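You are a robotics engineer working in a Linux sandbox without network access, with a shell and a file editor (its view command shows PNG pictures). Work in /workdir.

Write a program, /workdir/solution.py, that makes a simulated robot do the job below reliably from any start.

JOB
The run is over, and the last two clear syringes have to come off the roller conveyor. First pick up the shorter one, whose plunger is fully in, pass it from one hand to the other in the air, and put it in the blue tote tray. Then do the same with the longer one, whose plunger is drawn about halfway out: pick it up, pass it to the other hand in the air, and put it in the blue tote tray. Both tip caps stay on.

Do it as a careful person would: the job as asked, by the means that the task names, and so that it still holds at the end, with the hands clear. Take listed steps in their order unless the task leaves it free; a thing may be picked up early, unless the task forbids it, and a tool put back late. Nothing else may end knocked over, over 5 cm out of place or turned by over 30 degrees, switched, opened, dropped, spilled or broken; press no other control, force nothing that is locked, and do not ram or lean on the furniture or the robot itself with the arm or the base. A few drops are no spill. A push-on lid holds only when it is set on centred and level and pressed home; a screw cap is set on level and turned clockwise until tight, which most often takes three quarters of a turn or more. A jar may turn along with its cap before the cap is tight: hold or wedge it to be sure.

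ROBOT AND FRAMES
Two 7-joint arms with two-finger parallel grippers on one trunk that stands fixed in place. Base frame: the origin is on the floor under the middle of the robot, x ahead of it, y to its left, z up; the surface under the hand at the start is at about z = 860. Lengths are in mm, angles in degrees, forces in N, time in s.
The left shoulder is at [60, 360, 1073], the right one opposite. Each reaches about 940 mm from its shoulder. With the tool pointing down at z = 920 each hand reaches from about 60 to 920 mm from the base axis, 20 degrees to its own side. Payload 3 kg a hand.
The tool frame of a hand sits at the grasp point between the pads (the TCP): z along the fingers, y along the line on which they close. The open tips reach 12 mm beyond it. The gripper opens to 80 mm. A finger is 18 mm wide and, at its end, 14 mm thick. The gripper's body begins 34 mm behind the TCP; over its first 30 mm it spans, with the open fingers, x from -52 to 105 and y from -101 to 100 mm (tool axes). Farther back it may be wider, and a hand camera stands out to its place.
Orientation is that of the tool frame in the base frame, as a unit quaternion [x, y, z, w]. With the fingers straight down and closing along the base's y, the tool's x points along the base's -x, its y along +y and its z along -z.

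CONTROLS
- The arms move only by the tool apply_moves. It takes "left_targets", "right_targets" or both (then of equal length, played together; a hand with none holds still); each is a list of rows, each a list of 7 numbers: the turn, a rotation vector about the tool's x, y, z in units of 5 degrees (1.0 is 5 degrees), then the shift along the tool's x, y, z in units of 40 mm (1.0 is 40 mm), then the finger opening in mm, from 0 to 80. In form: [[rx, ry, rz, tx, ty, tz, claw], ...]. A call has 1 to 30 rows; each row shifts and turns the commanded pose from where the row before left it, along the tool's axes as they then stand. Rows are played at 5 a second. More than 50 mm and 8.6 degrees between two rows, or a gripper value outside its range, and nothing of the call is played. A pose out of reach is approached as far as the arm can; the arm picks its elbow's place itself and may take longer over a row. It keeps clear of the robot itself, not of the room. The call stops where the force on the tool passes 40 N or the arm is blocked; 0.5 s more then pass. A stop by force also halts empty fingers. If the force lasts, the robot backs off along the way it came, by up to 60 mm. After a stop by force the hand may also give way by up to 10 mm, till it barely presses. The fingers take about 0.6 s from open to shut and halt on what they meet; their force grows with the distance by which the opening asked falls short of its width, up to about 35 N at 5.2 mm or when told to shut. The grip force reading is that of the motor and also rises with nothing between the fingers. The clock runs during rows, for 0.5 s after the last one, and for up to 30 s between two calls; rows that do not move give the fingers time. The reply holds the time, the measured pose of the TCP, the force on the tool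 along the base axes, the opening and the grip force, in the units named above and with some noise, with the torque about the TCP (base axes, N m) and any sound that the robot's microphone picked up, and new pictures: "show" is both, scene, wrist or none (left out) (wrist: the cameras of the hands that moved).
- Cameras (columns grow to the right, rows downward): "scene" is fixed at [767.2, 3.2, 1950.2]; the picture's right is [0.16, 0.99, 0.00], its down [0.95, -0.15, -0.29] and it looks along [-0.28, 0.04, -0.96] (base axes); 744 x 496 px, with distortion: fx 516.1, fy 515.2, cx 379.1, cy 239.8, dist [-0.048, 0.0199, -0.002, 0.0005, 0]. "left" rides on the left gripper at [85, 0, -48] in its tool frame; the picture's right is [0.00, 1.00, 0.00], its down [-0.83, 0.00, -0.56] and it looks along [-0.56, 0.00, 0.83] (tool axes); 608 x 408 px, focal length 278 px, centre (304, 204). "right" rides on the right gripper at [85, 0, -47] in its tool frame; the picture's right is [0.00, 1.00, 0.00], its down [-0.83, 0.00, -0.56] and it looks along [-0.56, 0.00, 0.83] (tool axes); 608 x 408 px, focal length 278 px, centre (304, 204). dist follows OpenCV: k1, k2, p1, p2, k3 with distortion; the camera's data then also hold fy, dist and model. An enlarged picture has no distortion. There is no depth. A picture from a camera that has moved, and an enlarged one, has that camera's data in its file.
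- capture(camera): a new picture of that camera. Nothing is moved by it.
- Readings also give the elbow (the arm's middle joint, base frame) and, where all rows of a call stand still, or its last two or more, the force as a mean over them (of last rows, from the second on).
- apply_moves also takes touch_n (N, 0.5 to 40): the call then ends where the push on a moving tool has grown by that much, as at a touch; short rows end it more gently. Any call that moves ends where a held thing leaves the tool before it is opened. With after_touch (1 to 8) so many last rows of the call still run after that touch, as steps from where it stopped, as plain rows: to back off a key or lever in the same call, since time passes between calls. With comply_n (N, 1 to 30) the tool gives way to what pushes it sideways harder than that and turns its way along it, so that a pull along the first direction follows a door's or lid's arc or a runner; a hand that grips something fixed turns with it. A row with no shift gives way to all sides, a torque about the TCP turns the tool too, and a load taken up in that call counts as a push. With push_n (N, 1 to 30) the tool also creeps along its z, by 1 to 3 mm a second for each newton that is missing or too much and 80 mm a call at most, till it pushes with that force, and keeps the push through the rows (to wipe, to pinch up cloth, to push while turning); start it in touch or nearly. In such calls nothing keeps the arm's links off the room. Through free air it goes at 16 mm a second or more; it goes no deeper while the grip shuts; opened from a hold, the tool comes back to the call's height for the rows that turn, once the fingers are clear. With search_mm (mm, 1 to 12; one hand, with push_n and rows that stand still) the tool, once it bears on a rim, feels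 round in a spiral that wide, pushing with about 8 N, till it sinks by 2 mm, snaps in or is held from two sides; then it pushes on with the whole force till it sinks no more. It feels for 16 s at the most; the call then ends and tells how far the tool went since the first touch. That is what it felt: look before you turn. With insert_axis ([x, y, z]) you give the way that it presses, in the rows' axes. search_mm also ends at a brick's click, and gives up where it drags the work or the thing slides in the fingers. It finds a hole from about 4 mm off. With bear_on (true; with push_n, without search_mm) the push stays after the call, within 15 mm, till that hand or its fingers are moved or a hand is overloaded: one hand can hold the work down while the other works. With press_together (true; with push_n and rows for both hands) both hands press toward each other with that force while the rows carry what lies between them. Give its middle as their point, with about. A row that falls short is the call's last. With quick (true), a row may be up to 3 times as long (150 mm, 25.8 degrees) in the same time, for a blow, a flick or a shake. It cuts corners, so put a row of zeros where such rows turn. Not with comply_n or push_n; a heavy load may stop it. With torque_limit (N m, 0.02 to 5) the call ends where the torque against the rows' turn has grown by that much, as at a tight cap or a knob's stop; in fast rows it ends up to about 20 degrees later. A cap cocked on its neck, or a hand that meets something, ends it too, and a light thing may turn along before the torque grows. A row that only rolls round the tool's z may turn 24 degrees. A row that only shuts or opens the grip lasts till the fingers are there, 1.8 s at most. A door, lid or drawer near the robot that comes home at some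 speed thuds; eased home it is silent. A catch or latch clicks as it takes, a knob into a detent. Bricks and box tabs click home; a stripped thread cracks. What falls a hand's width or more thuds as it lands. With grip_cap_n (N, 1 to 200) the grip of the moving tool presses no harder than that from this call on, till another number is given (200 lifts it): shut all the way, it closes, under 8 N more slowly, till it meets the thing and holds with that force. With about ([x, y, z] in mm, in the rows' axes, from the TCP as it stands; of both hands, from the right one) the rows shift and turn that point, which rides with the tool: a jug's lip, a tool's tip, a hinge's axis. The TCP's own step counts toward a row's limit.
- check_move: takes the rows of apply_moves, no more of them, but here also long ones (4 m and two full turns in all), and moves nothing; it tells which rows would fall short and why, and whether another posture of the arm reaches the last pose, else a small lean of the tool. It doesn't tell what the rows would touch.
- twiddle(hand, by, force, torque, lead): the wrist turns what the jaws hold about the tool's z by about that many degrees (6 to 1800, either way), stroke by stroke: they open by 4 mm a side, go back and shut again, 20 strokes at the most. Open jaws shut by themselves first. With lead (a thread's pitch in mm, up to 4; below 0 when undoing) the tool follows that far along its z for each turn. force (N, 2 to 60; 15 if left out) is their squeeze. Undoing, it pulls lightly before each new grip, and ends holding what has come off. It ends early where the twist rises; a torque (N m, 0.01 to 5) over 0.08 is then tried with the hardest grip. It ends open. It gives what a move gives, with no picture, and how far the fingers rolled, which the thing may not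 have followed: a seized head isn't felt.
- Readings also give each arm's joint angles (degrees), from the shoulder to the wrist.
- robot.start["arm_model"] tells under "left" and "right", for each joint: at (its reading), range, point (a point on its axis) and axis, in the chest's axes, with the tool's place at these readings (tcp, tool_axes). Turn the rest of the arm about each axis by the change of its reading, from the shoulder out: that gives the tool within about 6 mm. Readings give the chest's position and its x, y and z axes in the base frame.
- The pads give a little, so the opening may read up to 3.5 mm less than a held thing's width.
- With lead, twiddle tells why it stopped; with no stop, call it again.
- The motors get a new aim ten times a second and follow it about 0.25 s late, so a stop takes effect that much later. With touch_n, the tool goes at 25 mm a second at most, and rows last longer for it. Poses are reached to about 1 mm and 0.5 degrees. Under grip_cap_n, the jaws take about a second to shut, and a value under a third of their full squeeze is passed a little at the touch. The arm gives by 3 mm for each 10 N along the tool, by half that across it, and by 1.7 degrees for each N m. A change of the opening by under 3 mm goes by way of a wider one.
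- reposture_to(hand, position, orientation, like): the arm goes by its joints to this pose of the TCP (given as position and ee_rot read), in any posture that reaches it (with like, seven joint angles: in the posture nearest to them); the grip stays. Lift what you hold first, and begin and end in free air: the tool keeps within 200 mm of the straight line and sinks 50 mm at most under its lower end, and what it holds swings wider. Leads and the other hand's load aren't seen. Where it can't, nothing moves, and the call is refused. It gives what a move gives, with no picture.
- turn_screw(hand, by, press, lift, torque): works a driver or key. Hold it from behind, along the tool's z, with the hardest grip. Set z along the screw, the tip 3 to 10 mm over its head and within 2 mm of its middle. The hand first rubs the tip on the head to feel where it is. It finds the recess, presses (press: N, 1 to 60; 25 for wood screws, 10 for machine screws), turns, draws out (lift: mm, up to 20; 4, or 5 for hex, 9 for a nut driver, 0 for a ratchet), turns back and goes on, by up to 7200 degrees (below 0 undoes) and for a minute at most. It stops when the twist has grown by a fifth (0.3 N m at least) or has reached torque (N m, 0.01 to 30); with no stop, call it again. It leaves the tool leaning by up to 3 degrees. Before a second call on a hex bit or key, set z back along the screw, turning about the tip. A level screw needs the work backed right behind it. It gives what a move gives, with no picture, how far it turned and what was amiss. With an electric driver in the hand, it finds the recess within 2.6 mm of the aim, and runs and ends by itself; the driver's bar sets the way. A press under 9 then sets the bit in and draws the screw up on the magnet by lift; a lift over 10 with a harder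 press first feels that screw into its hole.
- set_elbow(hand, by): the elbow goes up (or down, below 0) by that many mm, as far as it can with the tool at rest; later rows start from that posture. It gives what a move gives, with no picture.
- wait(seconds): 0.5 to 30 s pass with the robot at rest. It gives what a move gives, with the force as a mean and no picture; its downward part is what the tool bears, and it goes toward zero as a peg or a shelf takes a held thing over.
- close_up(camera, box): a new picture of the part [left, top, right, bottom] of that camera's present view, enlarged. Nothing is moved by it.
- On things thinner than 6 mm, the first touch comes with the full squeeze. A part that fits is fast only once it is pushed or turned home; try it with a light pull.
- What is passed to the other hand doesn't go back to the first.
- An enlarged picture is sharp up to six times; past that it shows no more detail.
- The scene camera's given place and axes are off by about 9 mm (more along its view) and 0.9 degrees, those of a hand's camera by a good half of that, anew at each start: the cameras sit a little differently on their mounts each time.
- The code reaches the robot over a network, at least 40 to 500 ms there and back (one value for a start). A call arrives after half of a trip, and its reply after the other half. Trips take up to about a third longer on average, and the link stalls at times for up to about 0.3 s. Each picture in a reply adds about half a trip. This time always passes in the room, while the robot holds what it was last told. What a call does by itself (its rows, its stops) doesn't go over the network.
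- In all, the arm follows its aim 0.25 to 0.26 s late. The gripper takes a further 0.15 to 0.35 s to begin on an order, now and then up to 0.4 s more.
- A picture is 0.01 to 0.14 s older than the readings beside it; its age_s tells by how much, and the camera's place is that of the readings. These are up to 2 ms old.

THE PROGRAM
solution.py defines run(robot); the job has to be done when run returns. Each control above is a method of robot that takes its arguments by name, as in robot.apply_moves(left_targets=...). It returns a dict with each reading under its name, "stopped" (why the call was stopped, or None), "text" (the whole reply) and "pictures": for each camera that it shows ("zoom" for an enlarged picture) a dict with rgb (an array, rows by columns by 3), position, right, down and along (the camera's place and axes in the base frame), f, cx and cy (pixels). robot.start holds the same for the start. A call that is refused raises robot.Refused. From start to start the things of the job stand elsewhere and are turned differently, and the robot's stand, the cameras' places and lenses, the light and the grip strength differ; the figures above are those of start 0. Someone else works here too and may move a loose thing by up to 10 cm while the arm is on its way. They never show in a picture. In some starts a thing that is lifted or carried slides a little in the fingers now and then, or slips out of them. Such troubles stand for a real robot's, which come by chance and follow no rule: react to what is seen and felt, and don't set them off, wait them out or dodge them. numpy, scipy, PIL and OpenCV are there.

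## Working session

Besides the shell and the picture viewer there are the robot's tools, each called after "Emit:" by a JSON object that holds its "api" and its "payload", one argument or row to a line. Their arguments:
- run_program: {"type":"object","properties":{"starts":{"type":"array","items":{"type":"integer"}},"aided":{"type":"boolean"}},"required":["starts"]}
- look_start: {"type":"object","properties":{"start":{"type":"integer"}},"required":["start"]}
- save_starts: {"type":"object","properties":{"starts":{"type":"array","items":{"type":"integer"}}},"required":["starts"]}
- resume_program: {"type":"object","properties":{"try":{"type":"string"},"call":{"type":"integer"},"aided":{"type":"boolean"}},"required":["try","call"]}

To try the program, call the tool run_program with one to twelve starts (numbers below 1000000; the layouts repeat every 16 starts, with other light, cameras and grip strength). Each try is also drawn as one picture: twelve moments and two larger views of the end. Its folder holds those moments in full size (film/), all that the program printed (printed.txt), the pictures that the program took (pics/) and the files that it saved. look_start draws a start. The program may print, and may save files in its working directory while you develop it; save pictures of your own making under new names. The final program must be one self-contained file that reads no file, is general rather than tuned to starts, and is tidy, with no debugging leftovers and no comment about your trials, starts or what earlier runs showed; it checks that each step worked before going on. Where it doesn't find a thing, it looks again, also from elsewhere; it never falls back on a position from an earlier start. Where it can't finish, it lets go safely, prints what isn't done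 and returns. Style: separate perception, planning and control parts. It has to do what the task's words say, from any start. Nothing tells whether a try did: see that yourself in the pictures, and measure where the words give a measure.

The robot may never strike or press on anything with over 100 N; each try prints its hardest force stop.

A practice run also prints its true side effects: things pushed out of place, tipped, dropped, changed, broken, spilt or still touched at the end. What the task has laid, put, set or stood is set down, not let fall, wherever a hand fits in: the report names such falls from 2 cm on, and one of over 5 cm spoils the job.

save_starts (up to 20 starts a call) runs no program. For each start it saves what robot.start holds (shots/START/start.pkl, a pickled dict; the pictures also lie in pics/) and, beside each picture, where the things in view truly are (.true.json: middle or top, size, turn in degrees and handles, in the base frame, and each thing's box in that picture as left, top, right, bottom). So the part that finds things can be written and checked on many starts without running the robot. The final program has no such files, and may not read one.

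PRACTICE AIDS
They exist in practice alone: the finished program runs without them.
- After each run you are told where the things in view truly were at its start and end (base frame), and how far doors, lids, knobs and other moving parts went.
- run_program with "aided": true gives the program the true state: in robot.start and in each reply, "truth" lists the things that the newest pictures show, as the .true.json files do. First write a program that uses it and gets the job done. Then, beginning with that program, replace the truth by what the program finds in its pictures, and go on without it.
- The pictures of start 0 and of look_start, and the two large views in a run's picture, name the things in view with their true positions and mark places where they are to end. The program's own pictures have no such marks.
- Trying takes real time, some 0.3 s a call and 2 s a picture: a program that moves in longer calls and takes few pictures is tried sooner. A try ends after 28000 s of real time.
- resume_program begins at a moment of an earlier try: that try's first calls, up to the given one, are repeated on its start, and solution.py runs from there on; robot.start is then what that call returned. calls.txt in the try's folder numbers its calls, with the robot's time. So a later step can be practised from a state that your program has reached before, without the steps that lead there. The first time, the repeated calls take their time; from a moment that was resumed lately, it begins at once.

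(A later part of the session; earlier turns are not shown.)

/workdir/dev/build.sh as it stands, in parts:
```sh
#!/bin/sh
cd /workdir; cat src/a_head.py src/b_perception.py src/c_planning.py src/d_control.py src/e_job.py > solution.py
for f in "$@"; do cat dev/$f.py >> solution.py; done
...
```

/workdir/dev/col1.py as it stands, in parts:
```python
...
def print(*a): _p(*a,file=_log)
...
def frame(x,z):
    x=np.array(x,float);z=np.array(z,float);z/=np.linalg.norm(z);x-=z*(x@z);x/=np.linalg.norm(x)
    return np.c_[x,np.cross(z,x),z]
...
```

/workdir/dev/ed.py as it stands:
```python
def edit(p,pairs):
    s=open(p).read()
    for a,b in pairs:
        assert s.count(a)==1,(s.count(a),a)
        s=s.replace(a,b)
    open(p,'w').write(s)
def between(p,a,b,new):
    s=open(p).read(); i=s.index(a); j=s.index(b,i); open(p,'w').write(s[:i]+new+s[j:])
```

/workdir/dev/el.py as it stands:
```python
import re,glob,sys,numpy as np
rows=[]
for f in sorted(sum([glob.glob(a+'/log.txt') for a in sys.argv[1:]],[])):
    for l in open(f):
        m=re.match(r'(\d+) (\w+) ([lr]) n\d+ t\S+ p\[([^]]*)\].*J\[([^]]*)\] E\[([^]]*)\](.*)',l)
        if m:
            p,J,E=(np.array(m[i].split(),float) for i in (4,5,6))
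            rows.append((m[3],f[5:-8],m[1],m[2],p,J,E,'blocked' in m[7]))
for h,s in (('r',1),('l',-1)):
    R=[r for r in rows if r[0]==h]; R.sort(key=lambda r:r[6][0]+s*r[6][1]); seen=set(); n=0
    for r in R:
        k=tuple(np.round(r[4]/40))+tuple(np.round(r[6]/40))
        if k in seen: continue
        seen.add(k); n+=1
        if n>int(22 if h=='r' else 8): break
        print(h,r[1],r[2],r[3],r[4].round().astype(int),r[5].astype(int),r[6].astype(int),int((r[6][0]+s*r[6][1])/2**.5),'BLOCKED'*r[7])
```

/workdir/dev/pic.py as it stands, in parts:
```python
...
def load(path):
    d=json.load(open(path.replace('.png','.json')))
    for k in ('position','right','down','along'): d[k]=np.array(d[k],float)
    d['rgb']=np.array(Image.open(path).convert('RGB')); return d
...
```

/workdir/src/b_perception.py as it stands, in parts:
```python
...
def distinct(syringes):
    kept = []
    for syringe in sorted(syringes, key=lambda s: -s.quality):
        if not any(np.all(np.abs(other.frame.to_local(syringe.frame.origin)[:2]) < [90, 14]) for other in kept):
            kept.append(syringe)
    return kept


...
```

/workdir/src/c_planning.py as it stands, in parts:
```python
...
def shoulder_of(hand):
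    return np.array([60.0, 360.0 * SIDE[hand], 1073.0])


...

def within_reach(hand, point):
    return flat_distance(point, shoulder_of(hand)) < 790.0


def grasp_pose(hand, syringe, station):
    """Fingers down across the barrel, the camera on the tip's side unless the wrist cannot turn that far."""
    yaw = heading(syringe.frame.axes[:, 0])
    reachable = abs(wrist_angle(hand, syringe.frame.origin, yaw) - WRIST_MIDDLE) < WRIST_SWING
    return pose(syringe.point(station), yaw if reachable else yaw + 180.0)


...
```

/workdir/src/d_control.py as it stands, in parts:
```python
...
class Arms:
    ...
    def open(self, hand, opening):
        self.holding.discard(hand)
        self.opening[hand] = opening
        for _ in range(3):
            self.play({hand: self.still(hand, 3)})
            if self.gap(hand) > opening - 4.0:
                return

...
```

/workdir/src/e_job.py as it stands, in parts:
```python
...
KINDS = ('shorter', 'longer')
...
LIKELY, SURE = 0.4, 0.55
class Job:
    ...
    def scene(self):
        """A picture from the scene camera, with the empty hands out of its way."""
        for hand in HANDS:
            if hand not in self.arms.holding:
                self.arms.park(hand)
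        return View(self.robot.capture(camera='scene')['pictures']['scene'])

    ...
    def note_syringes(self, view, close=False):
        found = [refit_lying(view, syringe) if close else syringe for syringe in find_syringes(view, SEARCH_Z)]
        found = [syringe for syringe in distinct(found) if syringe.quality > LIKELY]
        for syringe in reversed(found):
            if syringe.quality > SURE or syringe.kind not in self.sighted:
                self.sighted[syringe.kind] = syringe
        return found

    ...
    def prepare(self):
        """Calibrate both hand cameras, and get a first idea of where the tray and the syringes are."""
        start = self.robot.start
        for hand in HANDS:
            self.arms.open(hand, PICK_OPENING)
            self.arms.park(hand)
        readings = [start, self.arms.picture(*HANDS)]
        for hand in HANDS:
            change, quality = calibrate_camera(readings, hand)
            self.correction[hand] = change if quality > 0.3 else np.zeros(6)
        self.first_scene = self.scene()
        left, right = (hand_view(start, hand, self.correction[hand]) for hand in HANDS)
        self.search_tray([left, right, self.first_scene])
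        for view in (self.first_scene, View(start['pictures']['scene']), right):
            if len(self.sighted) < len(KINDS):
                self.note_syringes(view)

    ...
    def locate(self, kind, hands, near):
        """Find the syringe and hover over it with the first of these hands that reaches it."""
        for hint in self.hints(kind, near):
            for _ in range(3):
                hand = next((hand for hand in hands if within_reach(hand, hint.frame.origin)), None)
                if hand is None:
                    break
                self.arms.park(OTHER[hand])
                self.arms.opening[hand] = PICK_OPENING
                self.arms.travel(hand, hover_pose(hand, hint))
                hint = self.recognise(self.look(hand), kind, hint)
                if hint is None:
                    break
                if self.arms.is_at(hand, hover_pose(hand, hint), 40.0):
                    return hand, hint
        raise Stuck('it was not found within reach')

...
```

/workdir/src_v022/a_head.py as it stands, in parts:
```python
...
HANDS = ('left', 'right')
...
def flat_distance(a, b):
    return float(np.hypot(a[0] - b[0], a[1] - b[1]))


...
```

```bash
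cd /workdir; for d in runs/027*; do echo $d; grep -i 'STOP\|REFUS\|HEARD\|!!' $d/log.txt | grep -v 'changed by' | cut -c1-250; grep -m1 -A0 'find_syringes' $d/log.txt; done; python dev/el.py 'runs/027*' | head -8; grep -v 'truth at\|truth tray' runs/027_start150/log.txt | sed 's/ F\[[^]]*\]//' | cut -c1-190
```

```text
runs/027_start132
   = find_syringes [<[ 608.1 -447.9  881.2] yaw-46 p0 d32 q0.61> <[ 722.2 -333.2  882.2] yaw-46 p0 d0 q0.60>]
runs/027_start133
   = find_syringes [<[ 558.7 -407.   883.2] yaw-44 p0 d31 q0.74> <[ 669.5 -290.7  883.2] yaw-44 p0 d0 q0.70>]
runs/027_start140
   = find_syringes [<[ 604.1 -390.6  886.5] yaw-44 p0 d32 q0.65> <[ 714.9 -276.9  882.2] yaw-44 p0 d0 q0.61>]
runs/027_start143
   = find_syringes [<[ 637.9 -397.7  887. ] yaw-45 p0 d32 q0.73> <[ 751.1 -285.1  885.5] yaw-45 p0 d1 q0.70>]
runs/027_start144
   = find_syringes [<[ 627.1 -395.6  889.2] yaw-46 p0 d31 q0.66> <[ 738.  -283.3  881.2] yaw-46 p0 d0 q0.61> <[826.4 267.7 882.2] yaw132 p0 d39 q0.31>]
runs/027_start150
   = find_syringes [<[ 183.  -648.9  879.5] yaw-90 p0 d30 q0.55> <[-201.9 -721.4  883.5] yaw175 p0 d15 q0.41>]
r 027_start150 3 apply [ 374 -450 1153] [-12 -43  -3 145  -2  78 -14] [ -90 -330 1361] -296 
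r 027_start150 49 repos [ 470 -520 1190] [-21 -22   0 124   0  78 -22] [  22 -349 1394] -231 
r 027_start140 34 repos [ 470 -520 1190] [-20 -22  -1 124   0  78 -21] [  20 -345 1397] -229 
r 027_start150 30 apply [ 321 -690  914] [-50  -5  -2 152  -1  34  39] [  89 -403 1396] -222 
r 027_start150 35 apply [ 337 -692  982] [-48 -12  -2 147  -1  46  40] [  64 -372 1398] -217 
r 027_start150 73 apply [ 177 -692  900] [-68 -14  -3 165  -2  30  21] [  56 -363 1401] -217 
r 027_start150 15 apply [-190 -722 1017] [-120  -15   -4  143   -2   51   62] [  54 -360 1402] -216 
r 027_start150 33 apply [ 338 -690  899] [-48  -2  -1 150  -1  31  40] [ 110 -416 1394] -216 
1 apply l n3 t1.6 p[ 528.6  -36.2 1173.8] g34.2 J[38  9  3 91  0 79 41] E[ 163  276 1371]   
2 repos l n0 t4.2 p[ 469.8  520.7 1189.5] g34.2 J[-21 -22   0 124   0  78 -21] E[  24  347 1397] {'hand': 'left'}  
3 apply r n3 t6.1 p[ 374.3 -450.5 1153. ] g33.6 J[-12 -43  -3 145  -2  78 -14] E[ -90 -330 1361]   
4 repos r n0 t7.5 p[ 470.3 -520.  1189.6] g33.6 J[-21 -22   0 124   0  78 -21] E[  26 -344 1396] {'hand': 'right'}  
5 apply l n1 t8.2 p[ 470.1  519.9 1190. ] g34.2 J[-21 -22   0 124   0  78 -21] E[  24  347 1397] {'show': 'wrist'}  
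5 apply r n1 t8.2 p[ 470.1 -519.9 1189.8] g33.6 J[-21 -22   0 124   0  78 -21] E[  21 -344 1397] {'show': 'wrist'}  
   = calibrate_camera [[ 4.4 -0.6  8.3  0.   0.   0.1] 0.67]
   = calibrate_camera [[3.2 4.6 1.8 0.  0.  0.1] 0.66]
6 capture {'camera': 'scene'}
   = find_tray <T[ 445.  -255.1  905. ] yaw149 q0.39>
   = find_tray <T[ 437.3 -268.2  905. ] yaw150 q0.79>
   = find_syringes [<[ 183.  -648.9  879.5] yaw-90 p0 d30 q0.55> <[-201.9 -721.4  883.5] yaw175 p0 d15 q0.41>]
## transfer shorter
## locate shorter [right left] None
7 repos r n0 t22.6 p[-189.2 -722.7 1080. ] g33.6 J[-121  -19   -3  138   -1   61   61] E[  67 -337 1399] {'hand': 'right'}  
8 apply r n3 t23.7 p[-186.3 -723.2 1017.1] g33.6 J[-120  -15   -4  143   -2   52   62] E[  54 -356 1401]   
9 apply r n1 t24.5 p[-186.4 -723.2 1017.5] g33.6 J[-120  -15   -4  143   -2   52   62] E[  57 -356 1400] {'show': 'wrist'}  
   = find_syringes [<[-240.1 -745.6  872.2] yaw-179 p0 d12 q0.31>]
   = refit_lying <[-241.  -745.7  870.3] yaw-179 p0 d13 q0.31>
10 apply r n3 t31.6 p[-188.1 -723.6 1080.3] g33.6 J[-119  -19   -5  138   -2   62   62] E[  67 -336 1398]   
11 repos r n0 t35.2 p[ 470.5 -519.7 1189.7] g33.6 J[-22 -22   0 124   0  78 -21] E[  25 -346 1395] {'hand': 'right'}  
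12 capture {'camera': 'scene'}
   = find_syringes [<[ 180.5 -647.6  871.8] yaw-90 p0 d32 q0.57> <[-201.9 -721.4  883.5] yaw175 p0 d15 q0.41>]
13 repos r n0 t45.2 p[-189.1 -722.1 1080.3] g33.6 J[-121  -19   -3  138   -1   62   61] E[  73 -338 1398] {'hand': 'right'}  
14 apply r n3 t46.4 p[-189.4 -721.3 1017.8] g33.6 J[-120  -15   -4  143   -2   51   62] E[  56 -355 1400]   
15 apply r n1 t47.1 p[-190.2 -721.8 1017.3] g33.6 J[-120  -15   -4  143   -2   51   62] E[  54 -360 1402] {'show': 'wrist'}  
   = find_syringes [<[-237.6 -756.8  879. ] yaw-178 p0 d17 q0.34>]
   = refit_lying <[-237.8 -756.9  878.2] yaw-178 p-0 d18 q0.34>
   = find_changes []
16 apply r n3 t51.5 p[-189.3 -721.9 1080.1] g33.6 J[-119  -19   -5  138   -2   61   62] E[  67 -335 1399]   
17 repos r n0 t53.7 p[ 130.1 -753.7 1170.6] g33.6 J[-83 -29   2 133   1  76  -1] E[  51 -278 1388] {'hand': 'right'}  
18 apply r n1 t54.5 p[ 129.8 -754.1 1170.4] g33.6 J[-83 -29   2 133   1  76  -1] E[  52 -279 1390] {'show': 'wrist'}  
   = find_syringes []
19 repos r n0 t59.6 p[ 357.3 -656.5 1170.5] g33.6 J[-46 -25   1 130   1  75   0] E[  22 -314 1392] {'hand': 'right'}  
20 apply r n1 t60.3 p[ 357.2 -657.2 1170.1] g33.6 J[-47 -25   1 130   0  75   0] E[  17 -312 1394] {'show': 'wrist'}  
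   = find_syringes [<[ 320.3 -670.7  883.8] yaw-90 p0 d0 q0.66>]
21 repos r n0 t65.8 p[ 320.2 -657.6 1079.7] g33.6 J[-50 -27   1 145   0  62  42] E[  16 -304 1392] {'hand': 'right'}  
22 apply r n3 t67.0 p[ 321.2 -655.9 1018. ] g33.6 J[-49 -23   0 151   0  52  41] E[  27 -324 1396]   
23 apply r n1 t67.7 p[ 321.1 -656.3 1018. ] g33.6 J[-49 -23   0 151   0  52  41] E[  27 -324 1396] {'show': 'wrist'}  
   = find_syringes [<[ 320.7 -668.1  886.8] yaw-90 p0 d1 q0.71> <[ 161.  -668.5  888.5] yaw-90 p0 d33 q0.57>]
   = refit_lying <[ 320.8 -667.1  889.9] yaw-90 p-2 d0 q0.72>
   = refit_lying <[ 161.3 -668.2  888.9] yaw-91 p-1 d33 q0.58>
   = free_stations [22.00 -12.00 40.00 -28.00]
## pick_up right <[ 320.8 -667.1  889.9] yaw-90 p-2 d0 q0.72> 22.00
24 apply r n4 t72.4 p[ 321.2 -689.6  962.8] g33.6 J[-50 -12  -2 150   0  42  39] E[  68 -373 1400]   
25 apply r n8 t74.5 p[ 319.4 -688.8  923.3] g33.6 J[-50  -7  -2 152   0  35  39] E[  85 -396 1399] {'touch_n': 4.0}  
26 apply r n1 t75.3 p[ 319.4 -688.7  923.1] g33.6 J[-50  -7  -2 152   0  35  39] E[  85 -396 1399] {'show': 'wrist'}  
   truth in [20.8  1.4 33.1] 0.0 90
   = refit_lying <[ 321.1 -667.5  890.1] yaw-90 p-2 d0 q0.86>
27 apply r n1 t76.2 p[ 320.2 -690.3  918.5] g33.6 J[-50  -6  -2 152   0  34  39] E[  92 -398 1394]   
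28 apply r n30 t80.7 p[ 321.4 -690.4  901.9] g33.6 J[-50  -4  -2 152  -1  32  39] E[  99 -411 1396] {'touch_n': 2.0} STOP stopped in row 19 (right hand): the force on the tool changed by as 
29 apply r n3 t83.4 p[ 321.  -690.1  902.2] g17.4 J[-50  -4  -2 152  -1  32  39] E[  98 -407 1395] {'grip_cap_n': 4.0}  
30 apply r n4 t84.8 p[ 321.1 -690.4  914.3] g17.4 J[-50  -5  -2 152  -1  34  39] E[  89 -403 1396]   
31 apply r n3 t86.0 p[ 336.  -690.3  916.1] g17.4 J[-49  -4  -1 150  -1  35  41] E[  96 -408 1393]   
32 apply r n3 t87.1 p[ 335.9 -690.3  916.1] g17.4 J[-49  -4  -1 150  -1  35  41] E[  96 -408 1393] {'grip_cap_n': 4.0}  
33 apply r n11 t90.4 p[ 337.8 -690.2  898.6] g17.6 J[-48  -2  -1 150  -1  31  40] E[ 110 -416 1394] {'touch_n': 20.0}  
34 apply r n3 t92.0 p[ 338.  -690.2  898.6] g17.3 J[-48  -2  -1 150  -1  31  40] E[ 110 -416 1394] {'grip_cap_n': 200.0}  
35 apply r n9 t94.4 p[ 337.1 -691.5  982.2] g17.3 J[-48 -12  -2 147  -1  46  40] E[  64 -372 1398]   
36 apply r n1 t95.1 p[ 337.2 -691.6  982. ] g17.3 J[-48 -12  -2 147  -1  46  40] E[  64 -372 1398] {'show': 'wrist'}  
   truth in [22.6 -0.1 -0. ] 0.0 90
   = refit_held <F[22.6  0.1  1.8] ax[-57.3  -0.3   1.3]>
37 apply r n3 t96.8 p[ 388.1 -670.8  986.6] g17.3 J[-45 -10   1 143   1  46  46] E[  80 -377 1398]   
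38 apply r n19 t101.2 p[ 435.5 -197.3  982.9] g17.3 J[ -2 -18  26 150  11  47  15] E[  34 -323 1393]   
39 repos r n0 t102.2 p[ 435.6 -197.2  982.8] g17.3 J[  4 -17  20 151   8  46  17] E[  37 -332 1399] {'hand': 'right'}  
40 apply r n1 t103.0 p[ 435.6 -197.1  982.9] g17.3 J[  4 -17  20 151   8  46  17] E[  37 -332 1399] {'show': 'wrist'}  
   truth in [22.6  0.1  0. ] 90.0 89
   = refit_held <F[22.1 -0.   1.6] ax[-57.3  -0.3   1.6]>
## pass_over right
41 apply r n14 t106.6 p[ 453.5 -200.4 1086.3] g17.3 J[ 15 -10 -23 149  82  92 -50] E[  88 -387 1398]   
42 apply l n18 t110.8 p[ 414.1  -69.6 1087. ] g44.5 J[ 20  -5  17 143 122  67 -55] E[ 102  318 1393]   
43 apply l n4 t112.1 p[ 419.6 -163.7 1086.3] g44.5 J[ 24   6  22 130 127  57 -58] E[ 148  286 1378]   
44 apply l n1 t112.9 p[ 418.  -160.2 1086. ] g44.5 J[ 24   6  22 130 127  57 -58] E[ 148  288 1377]   
45 apply l n6 t114.6 p[ 419.1 -199.5 1086.8] g44.5 J[ 27  11  24 124 129  54 -59] E[ 165  271 1370]   
46 apply l n3 t116.4 p[ 419.  -198.7 1086.4] g16.8 J[ 26  11  24 124 129  54 -59] E[ 165  271 1370] {'grip_cap_n': 200.0}  
47 apply r n3 t117.9 p[ 453.1 -200.5 1085.4] g44.9 J[ 15  -9 -23 149  82  92 -50] E[  91 -383 1398]   
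48 apply r n7 t119.9 p[ 455.1 -341.  1085.5] g44.9 J[  5  -2 -33 140  67 108 -52] E[ 125 -400 1390]   
49 repos r n0 t122.2 p[ 470.5 -520.3 1190.3] g44.9 J[-21 -22   0 124   0  78 -22] E[  22 -349 1394] {'hand': 'right'}  
## lay_down left
50 apply l n15 t125.9 p[ 389.5 -239.5 1079.9] g16.8 J[52 24 12 84 -5 72 35] E[ 176  190 1328]   
51 apply l n1 t126.6 p[ 389.  -239.3 1079.4] g16.8 J[52 24 12 84 -5 71 34] E[ 176  190 1328] {'show': 'wrist'}  
   truth in [-11.5   0.    2.4] -120.0 89
   = find_tray <T[ 443.7 -261.7  905. ] yaw150 q0.70>
   = refit_held <F[-11.8   0.2   7.8] ax[-57.2  -0.1   3.3]>
   = slot_pose <F[ 427.3 -284.6  876. ] ax[-49.7  28.6   0. ]>
52 apply l n8 t129.4 p[ 427.4 -285.5  948.1] g16.8 J[53 43 10 74 -8 64 34] E[ 214  131 1250]   
53 apply l n1 t130.1 p[ 427.4 -285.4  947.9] g16.8 J[53 43 10 74 -8 64 34] E[ 214  131 1250] {'show': 'wrist'}  
   truth in [-11.1  -0.1   1.9] -120.0 89
   = tray_is_at True
54 apply l n19 t134.6 p[ 427.4 -284.8  890.5] g16.8 J[53 47 10 76 -8 59 35] E[ 220  122 1228] {'touch_n': 2.5}  
55 apply l n25 t137.7 p[ 428.4 -285.6  880.8] g16.8 J[53 48 10 75 -9 58 34] E[ 221  121 1224] {'touch_n': 2.0} STOP stopped in row 13 (left hand): the force on the tool changed by as much as
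56 apply l n3 t139.2 p[ 428.4 -285.6  880.8] g27.8 J[53 48 10 75 -9 58 34] E[ 221  121 1224]   
57 apply l n9 t141.6 p[ 426.3 -285.   985.3] g27.8 J[53 41 11 72 -8 68 34] E[ 209  137 1260]   
58 apply l n5 t143.1 p[ 397.3 -234.7 1080.5] g27.8 J[51 24 12 84 -5 72 34] E[ 178  191 1329]   
59 apply l n1 t143.9 p[ 397.4 -234.8 1080.6] g27.8 J[51 25 12 84 -5 72 34] E[ 177  190 1325] {'show': 'wrist'}  
   = find_tray <T[ 444.3 -262.2  905. ] yaw150 q0.80>
   = refit_lying <[ 441.5 -281.8  882.8] yaw-28 p-1 d0 q0.90>
   = cap_is_on True
## transfer longer
## locate longer [right left] None
60 repos l n0 t147.9 p[ 471.1  519.9 1190.1] g27.8 J[-21 -22   0 124   0  78 -21] E[  21  347 1397] {'hand': 'left'}  
61 repos r n0 t150.0 p[ 161.6 -655.1 1080.1] g44.9 J[-70 -44  -1 157  -1  68  21] E[   2 -210 1354] {'hand': 'right'}  
62 apply r n2 t151.0 p[ 162.4 -655.8 1026. ] g34.1 J[-69 -41  -2 163  -1  58  21] E[   6 -226 1366]   
63 apply r n1 t151.7 p[ 162.7 -656.  1026.2] g34.1 J[-69 -41  -1 163  -1  58  21] E[   6 -225 1365] {'show': 'wrist'}  
   = find_syringes [<[ 162.2 -668.3  889.2] yaw-90 p0 d33 q0.74> <[ 338.4 -626.6  877.8] yaw-90 p0 d11 q0.36>]
   = refit_lying <[ 162.2 -667.8  890.9] yaw-90 p-1 d32 q0.75>
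   = refit_lying <[ 342.2 -626.8  873.4] yaw-90 p-0 d12 q0.37>
   = free_stations [22.00 -12.00 40.00 -28.00]
## pick_up right <[ 162.2 -667.8  890.9] yaw-90 p-1 d32 q0.75> 22.00
64 apply r n4 t156.8 p[ 161.8 -689.7  961.3] g34.1 J[-70 -26  -4 163  -2  43  19] E[  35 -302 1393]   
65 apply r n7 t158.8 p[ 162.6 -688.7  924.3] g34.1 J[-69 -20  -4 165  -2  35  19] E[  43 -330 1400] {'touch_n': 4.0}  
66 apply r n1 t159.5 p[ 162.5 -688.6  924.4] g34.1 J[-69 -20  -4 165  -2  35  19] E[  43 -330 1400] {'show': 'wrist'}  
   truth in [19.8  0.3 34.3] -180.0 90
   = refit_lying <[ 162.4 -668.7  890.2] yaw-90 p-2 d31 q0.88>
67 apply r n1 t160.5 p[ 162.4 -691.2  917.6] g34.1 J[-69 -19  -4 165  -3  33  20] E[  49 -343 1400]   
68 apply r n30 t164.7 p[ 161.2 -691.4  901.9] g34.1 J[-69 -16  -4 165  -2  30  19] E[  52 -355 1398] {'touch_n': 2.0} STOP stopped in row 18 (right hand): the force on the tool changed by as
69 apply r n3 t168.0 p[ 161.3 -691.5  901.9] g17.7 J[-69 -16  -4 165  -2  30  19] E[  52 -355 1398] {'grip_cap_n': 4.0}  
70 apply r n4 t169.3 p[ 161.8 -691.6  913.9] g17.7 J[-69 -18  -4 165  -2  33  19] E[  49 -346 1399]   
71 apply r n3 t170.5 p[ 177.6 -691.7  913.8] g17.7 J[-68 -17  -3 164  -2  33  21] E[  51 -350 1399]   
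72 apply r n3 t171.6 p[ 177.4 -691.9  914.1] g17.7 J[-68 -17  -3 164  -2  33  21] E[  51 -350 1399] {'grip_cap_n': 4.0}  
73 apply r n10 t174.2 p[ 177.1 -691.9  899.8] g17.6 J[-68 -14  -3 165  -2  30  21] E[  56 -363 1401] {'touch_n': 20.0}  
74 apply r n3 t175.3 p[ 176.9 -692.   899.6] g17.1 J[-68 -14  -3 165  -2  30  21] E[  58 -363 1399] {'grip_cap_n': 200.0}  
75 apply r n9 t177.7 p[ 176.8 -691.7  982. ] g17.1 J[-67 -28  -3 161  -2  47  22] E[  29 -293 1391]   
76 apply r n1 t178.5 p[ 176.8 -691.6  981.8] g17.1 J[-67 -28  -3 161  -2  47  22] E[  29 -293 1391] {'show': 'wrist'}  
   truth in [21.6  0.   0.8] 180.0 90
   = refit_held <F[22.4 -0.   1.5] ax[-57.3  -0.4   1.4]>
77 apply r n9 t181.1 p[ 389.  -674.2  985.6] g16.8 J[-55  -9  11 143   2  46  45] E[  95 -375 1396]   
78 apply r n20 t185.8 p[ 448.4 -198.4  986.4] g16.8 J[-12 -18  35 148  14  48  12] E[  38 -308 1392]   
79 repos r n0 t187.2 p[ 448.6 -198.4  986.8] g16.8 J[  8 -15  15 148   6  47  18] E[  51 -340 1398] {'hand': 'right'}  
80 apply r n1 t187.9 p[ 448.5 -198.4  986.8] g17.0 J[  8 -15  15 148   6  47  18] E[  51 -340 1398] {'show': 'wrist'}  
   truth in [22.5  0.4  0.9] -90.0 90
   = refit_held <F[21.9  0.1  2.1] ax[-57.2  -0.4   2.9]>
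## pass_over right
81 apply r n14 t191.6 p[ 460.6 -200.2 1084.1] g17.0 J[ 18  -8 -25 148  82  92 -51] E[ 100 -384 1397]   
82 apply l n18 t195.8 p[ 419.4  -70.9 1080.7] g44.8 J[ 20  -4  18 143 123  66 -57] E[ 108  318 1395]   
83 apply l n4 t197.1 p[ 426.4 -159.9 1085.9] g44.8 J[ 24   6  22 130 128  57 -59] E[ 148  284 1375]   
84 apply l n5 t199.4 p[ 425.4 -199.8 1085.1] g44.8 J[ 26  12  24 124 131  53 -61] E[ 170  269 1368]   
85 apply l n3 t201.2 p[ 425.4 -199.3 1084.6] g17.1 J[ 26  11  24 124 131  53 -61] E[ 169  270 1369] {'grip_cap_n': 200.0}  
86 apply r n3 t202.7 p[ 460.5 -199.9 1084. ] g45.2 J[ 18  -8 -25 148  82  92 -51] E[  96 -381 1396]   
87 apply r n7 t204.7 p[ 463.2 -340.8 1083.5] g45.2 J[  7   0 -36 139  68 108 -53] E[ 132 -399 1389]   
88 repos r n0 t207.0 p[ 470.2 -520.5 1189.9] g45.2 J[-22 -22   0 124   0  78 -21] E[  23 -343 1397] {'hand': 'right'}  
## lay_down left
89 apply l n15 t210.8 p[ 419.5 -195.8 1078.7] g17.1 J[46 20 13 91 -4 70 30] E[ 174  217 1342]   
90 apply l n1 t211.5 p[ 419.4 -195.8 1078.7] g17.1 J[46 20 13 91 -4 70 30] E[ 174  217 1342] {'show': 'wrist'}  
   truth in [-12.3  -0.   -0.3] 61.0 87
   = find_tray <T[ 444.5 -261.5  905. ] yaw150 q0.71>
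   = refit_held <F[-14.3  -0.2   1.1] ax[-57.3  -0.5  -1.9]>
   = refit_lying <[ 441.9 -279.4  883.7] yaw-29 p-1 d0 q0.91>
   = slot_pose <F[ 442.1 -223.1  876. ] ax[-49.6  28.7   0. ]>
91 apply l n7 t214.3 p[ 443.9 -221.1  948.7] g17.1 J[47 33 11 90 -7 58 31] E[ 212  173 1293]   
92 apply l n1 t215.1 p[ 441.3 -223.8  946.7] g17.1 J[48 34 11 90 -8 58 31] E[ 211  170 1291]   
93 apply l n1 t215.8 p[ 441.4 -223.7  946.6] g17.1 J[48 34 11 90 -8 58 31] E[ 211  170 1291] {'show': 'wrist'}  
   truth in [-12.3  -0.1  -0.4] 61.0 87
   = tray_is_at True
94 apply l n19 t220.3 p[ 440.5 -224.9  891.2] g17.1 J[48 38 11 91 -8 52 32] E[ 222  159 1272] {'touch_n': 2.5}  
95 apply l n26 t223.3 p[ 441.3 -224.2  880.9] g17.1 J[48 39 11 91 -9 50 32] E[ 223  154 1267] {'touch_n': 2.0} STOP stopped in row 12 (left hand): the force on the tool changed by as much as
96 apply l n3 t224.7 p[ 441.4 -223.3  880.8] g27.9 J[48 39 10 91 -9 51 32] E[ 222  156 1266]   
97 apply l n9 t227.0 p[ 442.2 -222.4  986.3] g27.9 J[48 31 12 88 -7 62 31] E[ 206  178 1305]   
98 apply l n5 t228.6 p[ 419.  -195.2 1080.4] g27.9 J[46 20 13 90 -4 70 30] E[ 174  216 1339]   
99 apply l n1 t229.3 p[ 418.8 -195.2 1080.5] g27.9 J[46 20 13 90 -4 70 30] E[ 176  212 1342] {'show': 'wrist'}  
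   = find_tray <T[ 443.5 -262.1  905. ] yaw150 q0.82>
   = refit_lying <[ 441.3 -279.6  884.3] yaw-29 p-1 d0 q0.90>
   = cap_is_on True
   = refit_lying <[ 449.2 -234.2  878. ] yaw-34 p1 d32 q0.91>
   = cap_is_on True
## finish
100 repos l n0 t233.3 p[ 470.6  519.3 1189.7] g27.9 J[-21 -22   0 124   0  78 -21] E[  24  343 1396] {'hand': 'left'}  
```

```bash
cd /workdir; python -c "
import cv2,numpy as np,glob,json
fs=[sorted(glob.glob('runs/027_start150/pics/*scene.png'))[i] for i in (0,1)]+[sorted(glob.glob('runs/025_start134/pics/*scene.png'))[1],sorted(glob.glob('runs/027_start133/pics/*scene.png'))[1]]
ims=[cv2.imread(f) for f in fs]
cv2.imwrite('/tmp/m.png',np.vstack([np.hstack(ims[i:i+2]) for i in (0,2)])); print(fs)
for s in range(16): print(s,json.load(open(f'shots/{s}/pics/000_scene.json'))['position'])"; grep find_syr runs/025_start134/log.txt | head -3
```

```text
['runs/027_start150/pics/000_scene.png', 'runs/027_start150/pics/007_scene.png', 'runs/025_start134/pics/005_scene.png', 'runs/027_start133/pics/007_scene.png']
0 [767.2, 3.2, 1950.2]
1 [354.1, -81.3, 1991.2]
2 [627.0, -191.6, 1933.8]
3 [527.5, -219.3, 1925.8]
4 [839.2, 5.9, 1962.4]
5 [763.9, 35.9, 1906.2]
6 [192.0, -364.7, 2254.2]
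7 [765.2, -100.6, 1889.8]
8 [716.5, -36.9, 1883.5]
9 [925.6, -151.3, 1860.2]
10 [417.1, -93.4, 1989.1]
11 [316.3, 310.3, 2324.3]
12 [808.3, -1.9, 1912.9]
13 [591.9, -56.4, 1860.7]
14 [739.1, -98.4, 1976.8]
15 [458.6, 158.5, 2013.0]
   = find_syringes [<[ 163.2 -677.7  887. ] yaw-90 p0 d32 q0.70> <[ 325.7 -678.6  884.2] yaw-91 p0 d0 q0.67>]
   = find_syringes [<[ 320.  -669.1  888.8] yaw-91 p0 d1 q0.76> <[ 159.8 -669.8  887.5] yaw-91 p0 d33 q0.76>]
   = find_syringes [<[ 161.6 -669.6  890.2] yaw-90 p0 d32 q0.79>]
```

View /tmp/m.png

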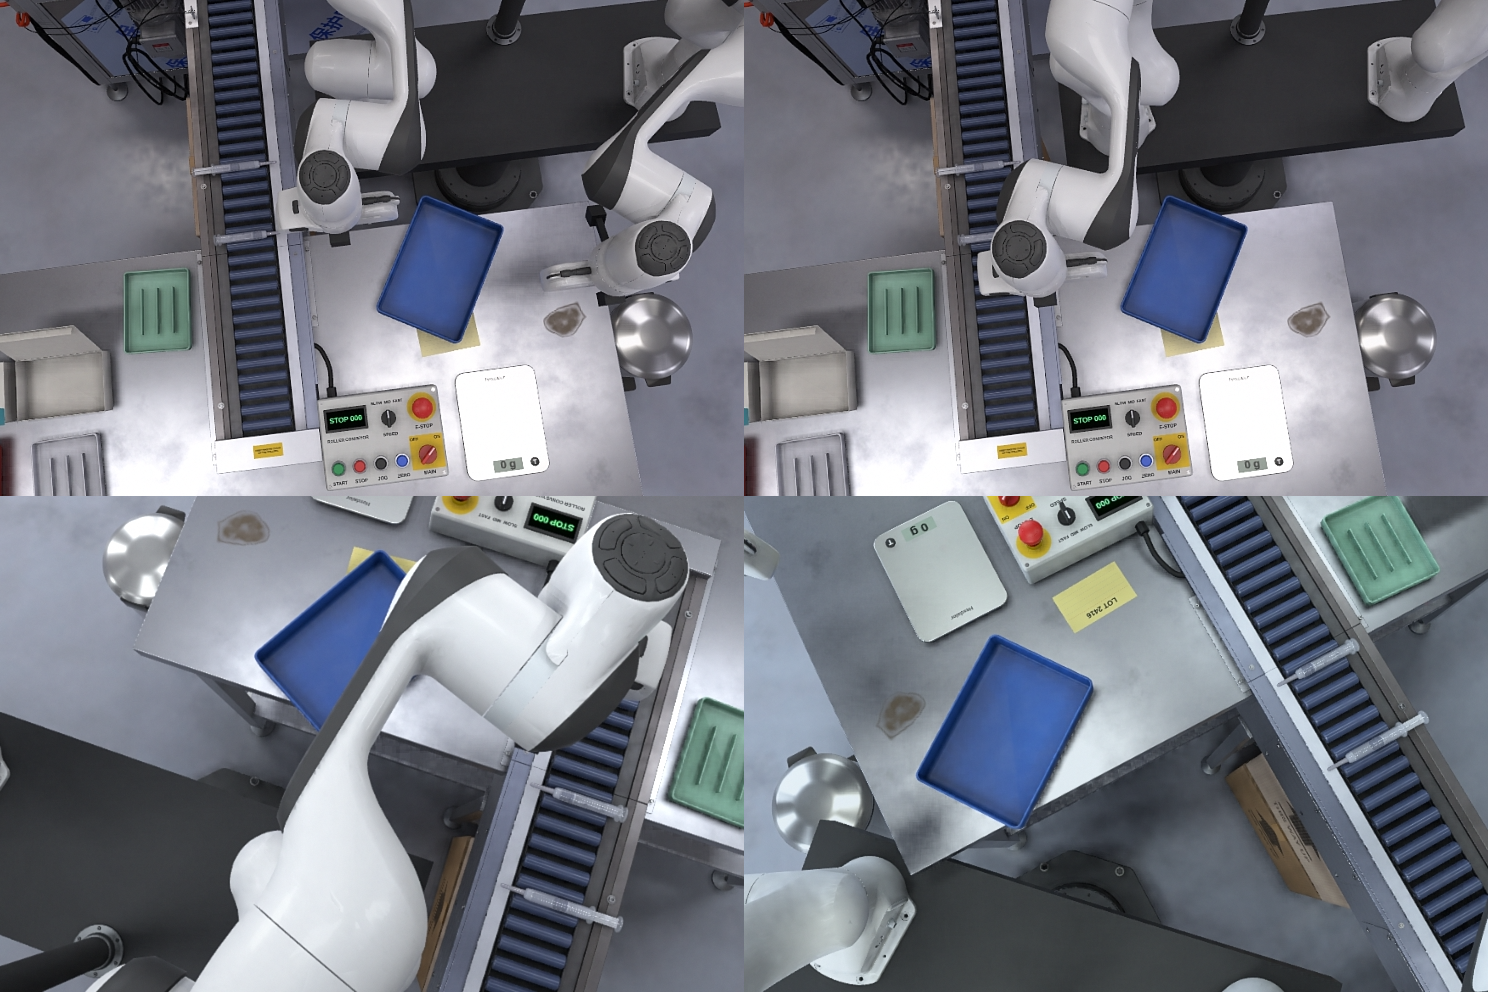

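```bash
cd /workdir; python - <<'E'
import sys,re; sys.path.insert(0,'dev')
from ed import *
between('src/c_planning.py','def within_reach(','def grasp_pose(','''def reaching_hands(syringe, hands=HANDS):
    """Those of the hands that reach the syringe, which has to lie ahead of the robot."""
    place = syringe.frame.origin
    return [hand for hand in hands if place[0] > 0.0 and flat_distance(place, shoulder_of(hand)) < 790.0]


''')
edit('src/e_job.py',[
('''        found = [syringe for syringe in distinct(found) if syringe.quality > LIKELY]
        for syringe in reversed(found):
            if syringe.quality > SURE or syringe.kind not in self.sighted:
                self.sighted[syringe.kind] = syringe
''','''        found = [syringe for syringe in distinct(found) if syringe.quality > LIKELY and reaching_hands(syringe)]
        for syringe in reversed(found):
            if syringe.quality >= min(self.sighted.get(syringe.kind, syringe).quality, SURE):
                self.sighted[syringe.kind] = syringe
'''),
('''            if len(self.sighted) < len(KINDS):
''','''            if sum(syringe.quality > SURE for syringe in self.sighted.values()) < len(KINDS):
'''),
('''                hand = next((hand for hand in hands if within_reach(hand, hint.frame.origin)), None)
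''','''                hand = next(iter(reaching_hands(hint, hands)), None)
''')])
E
grep -n within_reach src/*; dev/build.sh hook
```

```text
1277 solution.py
```

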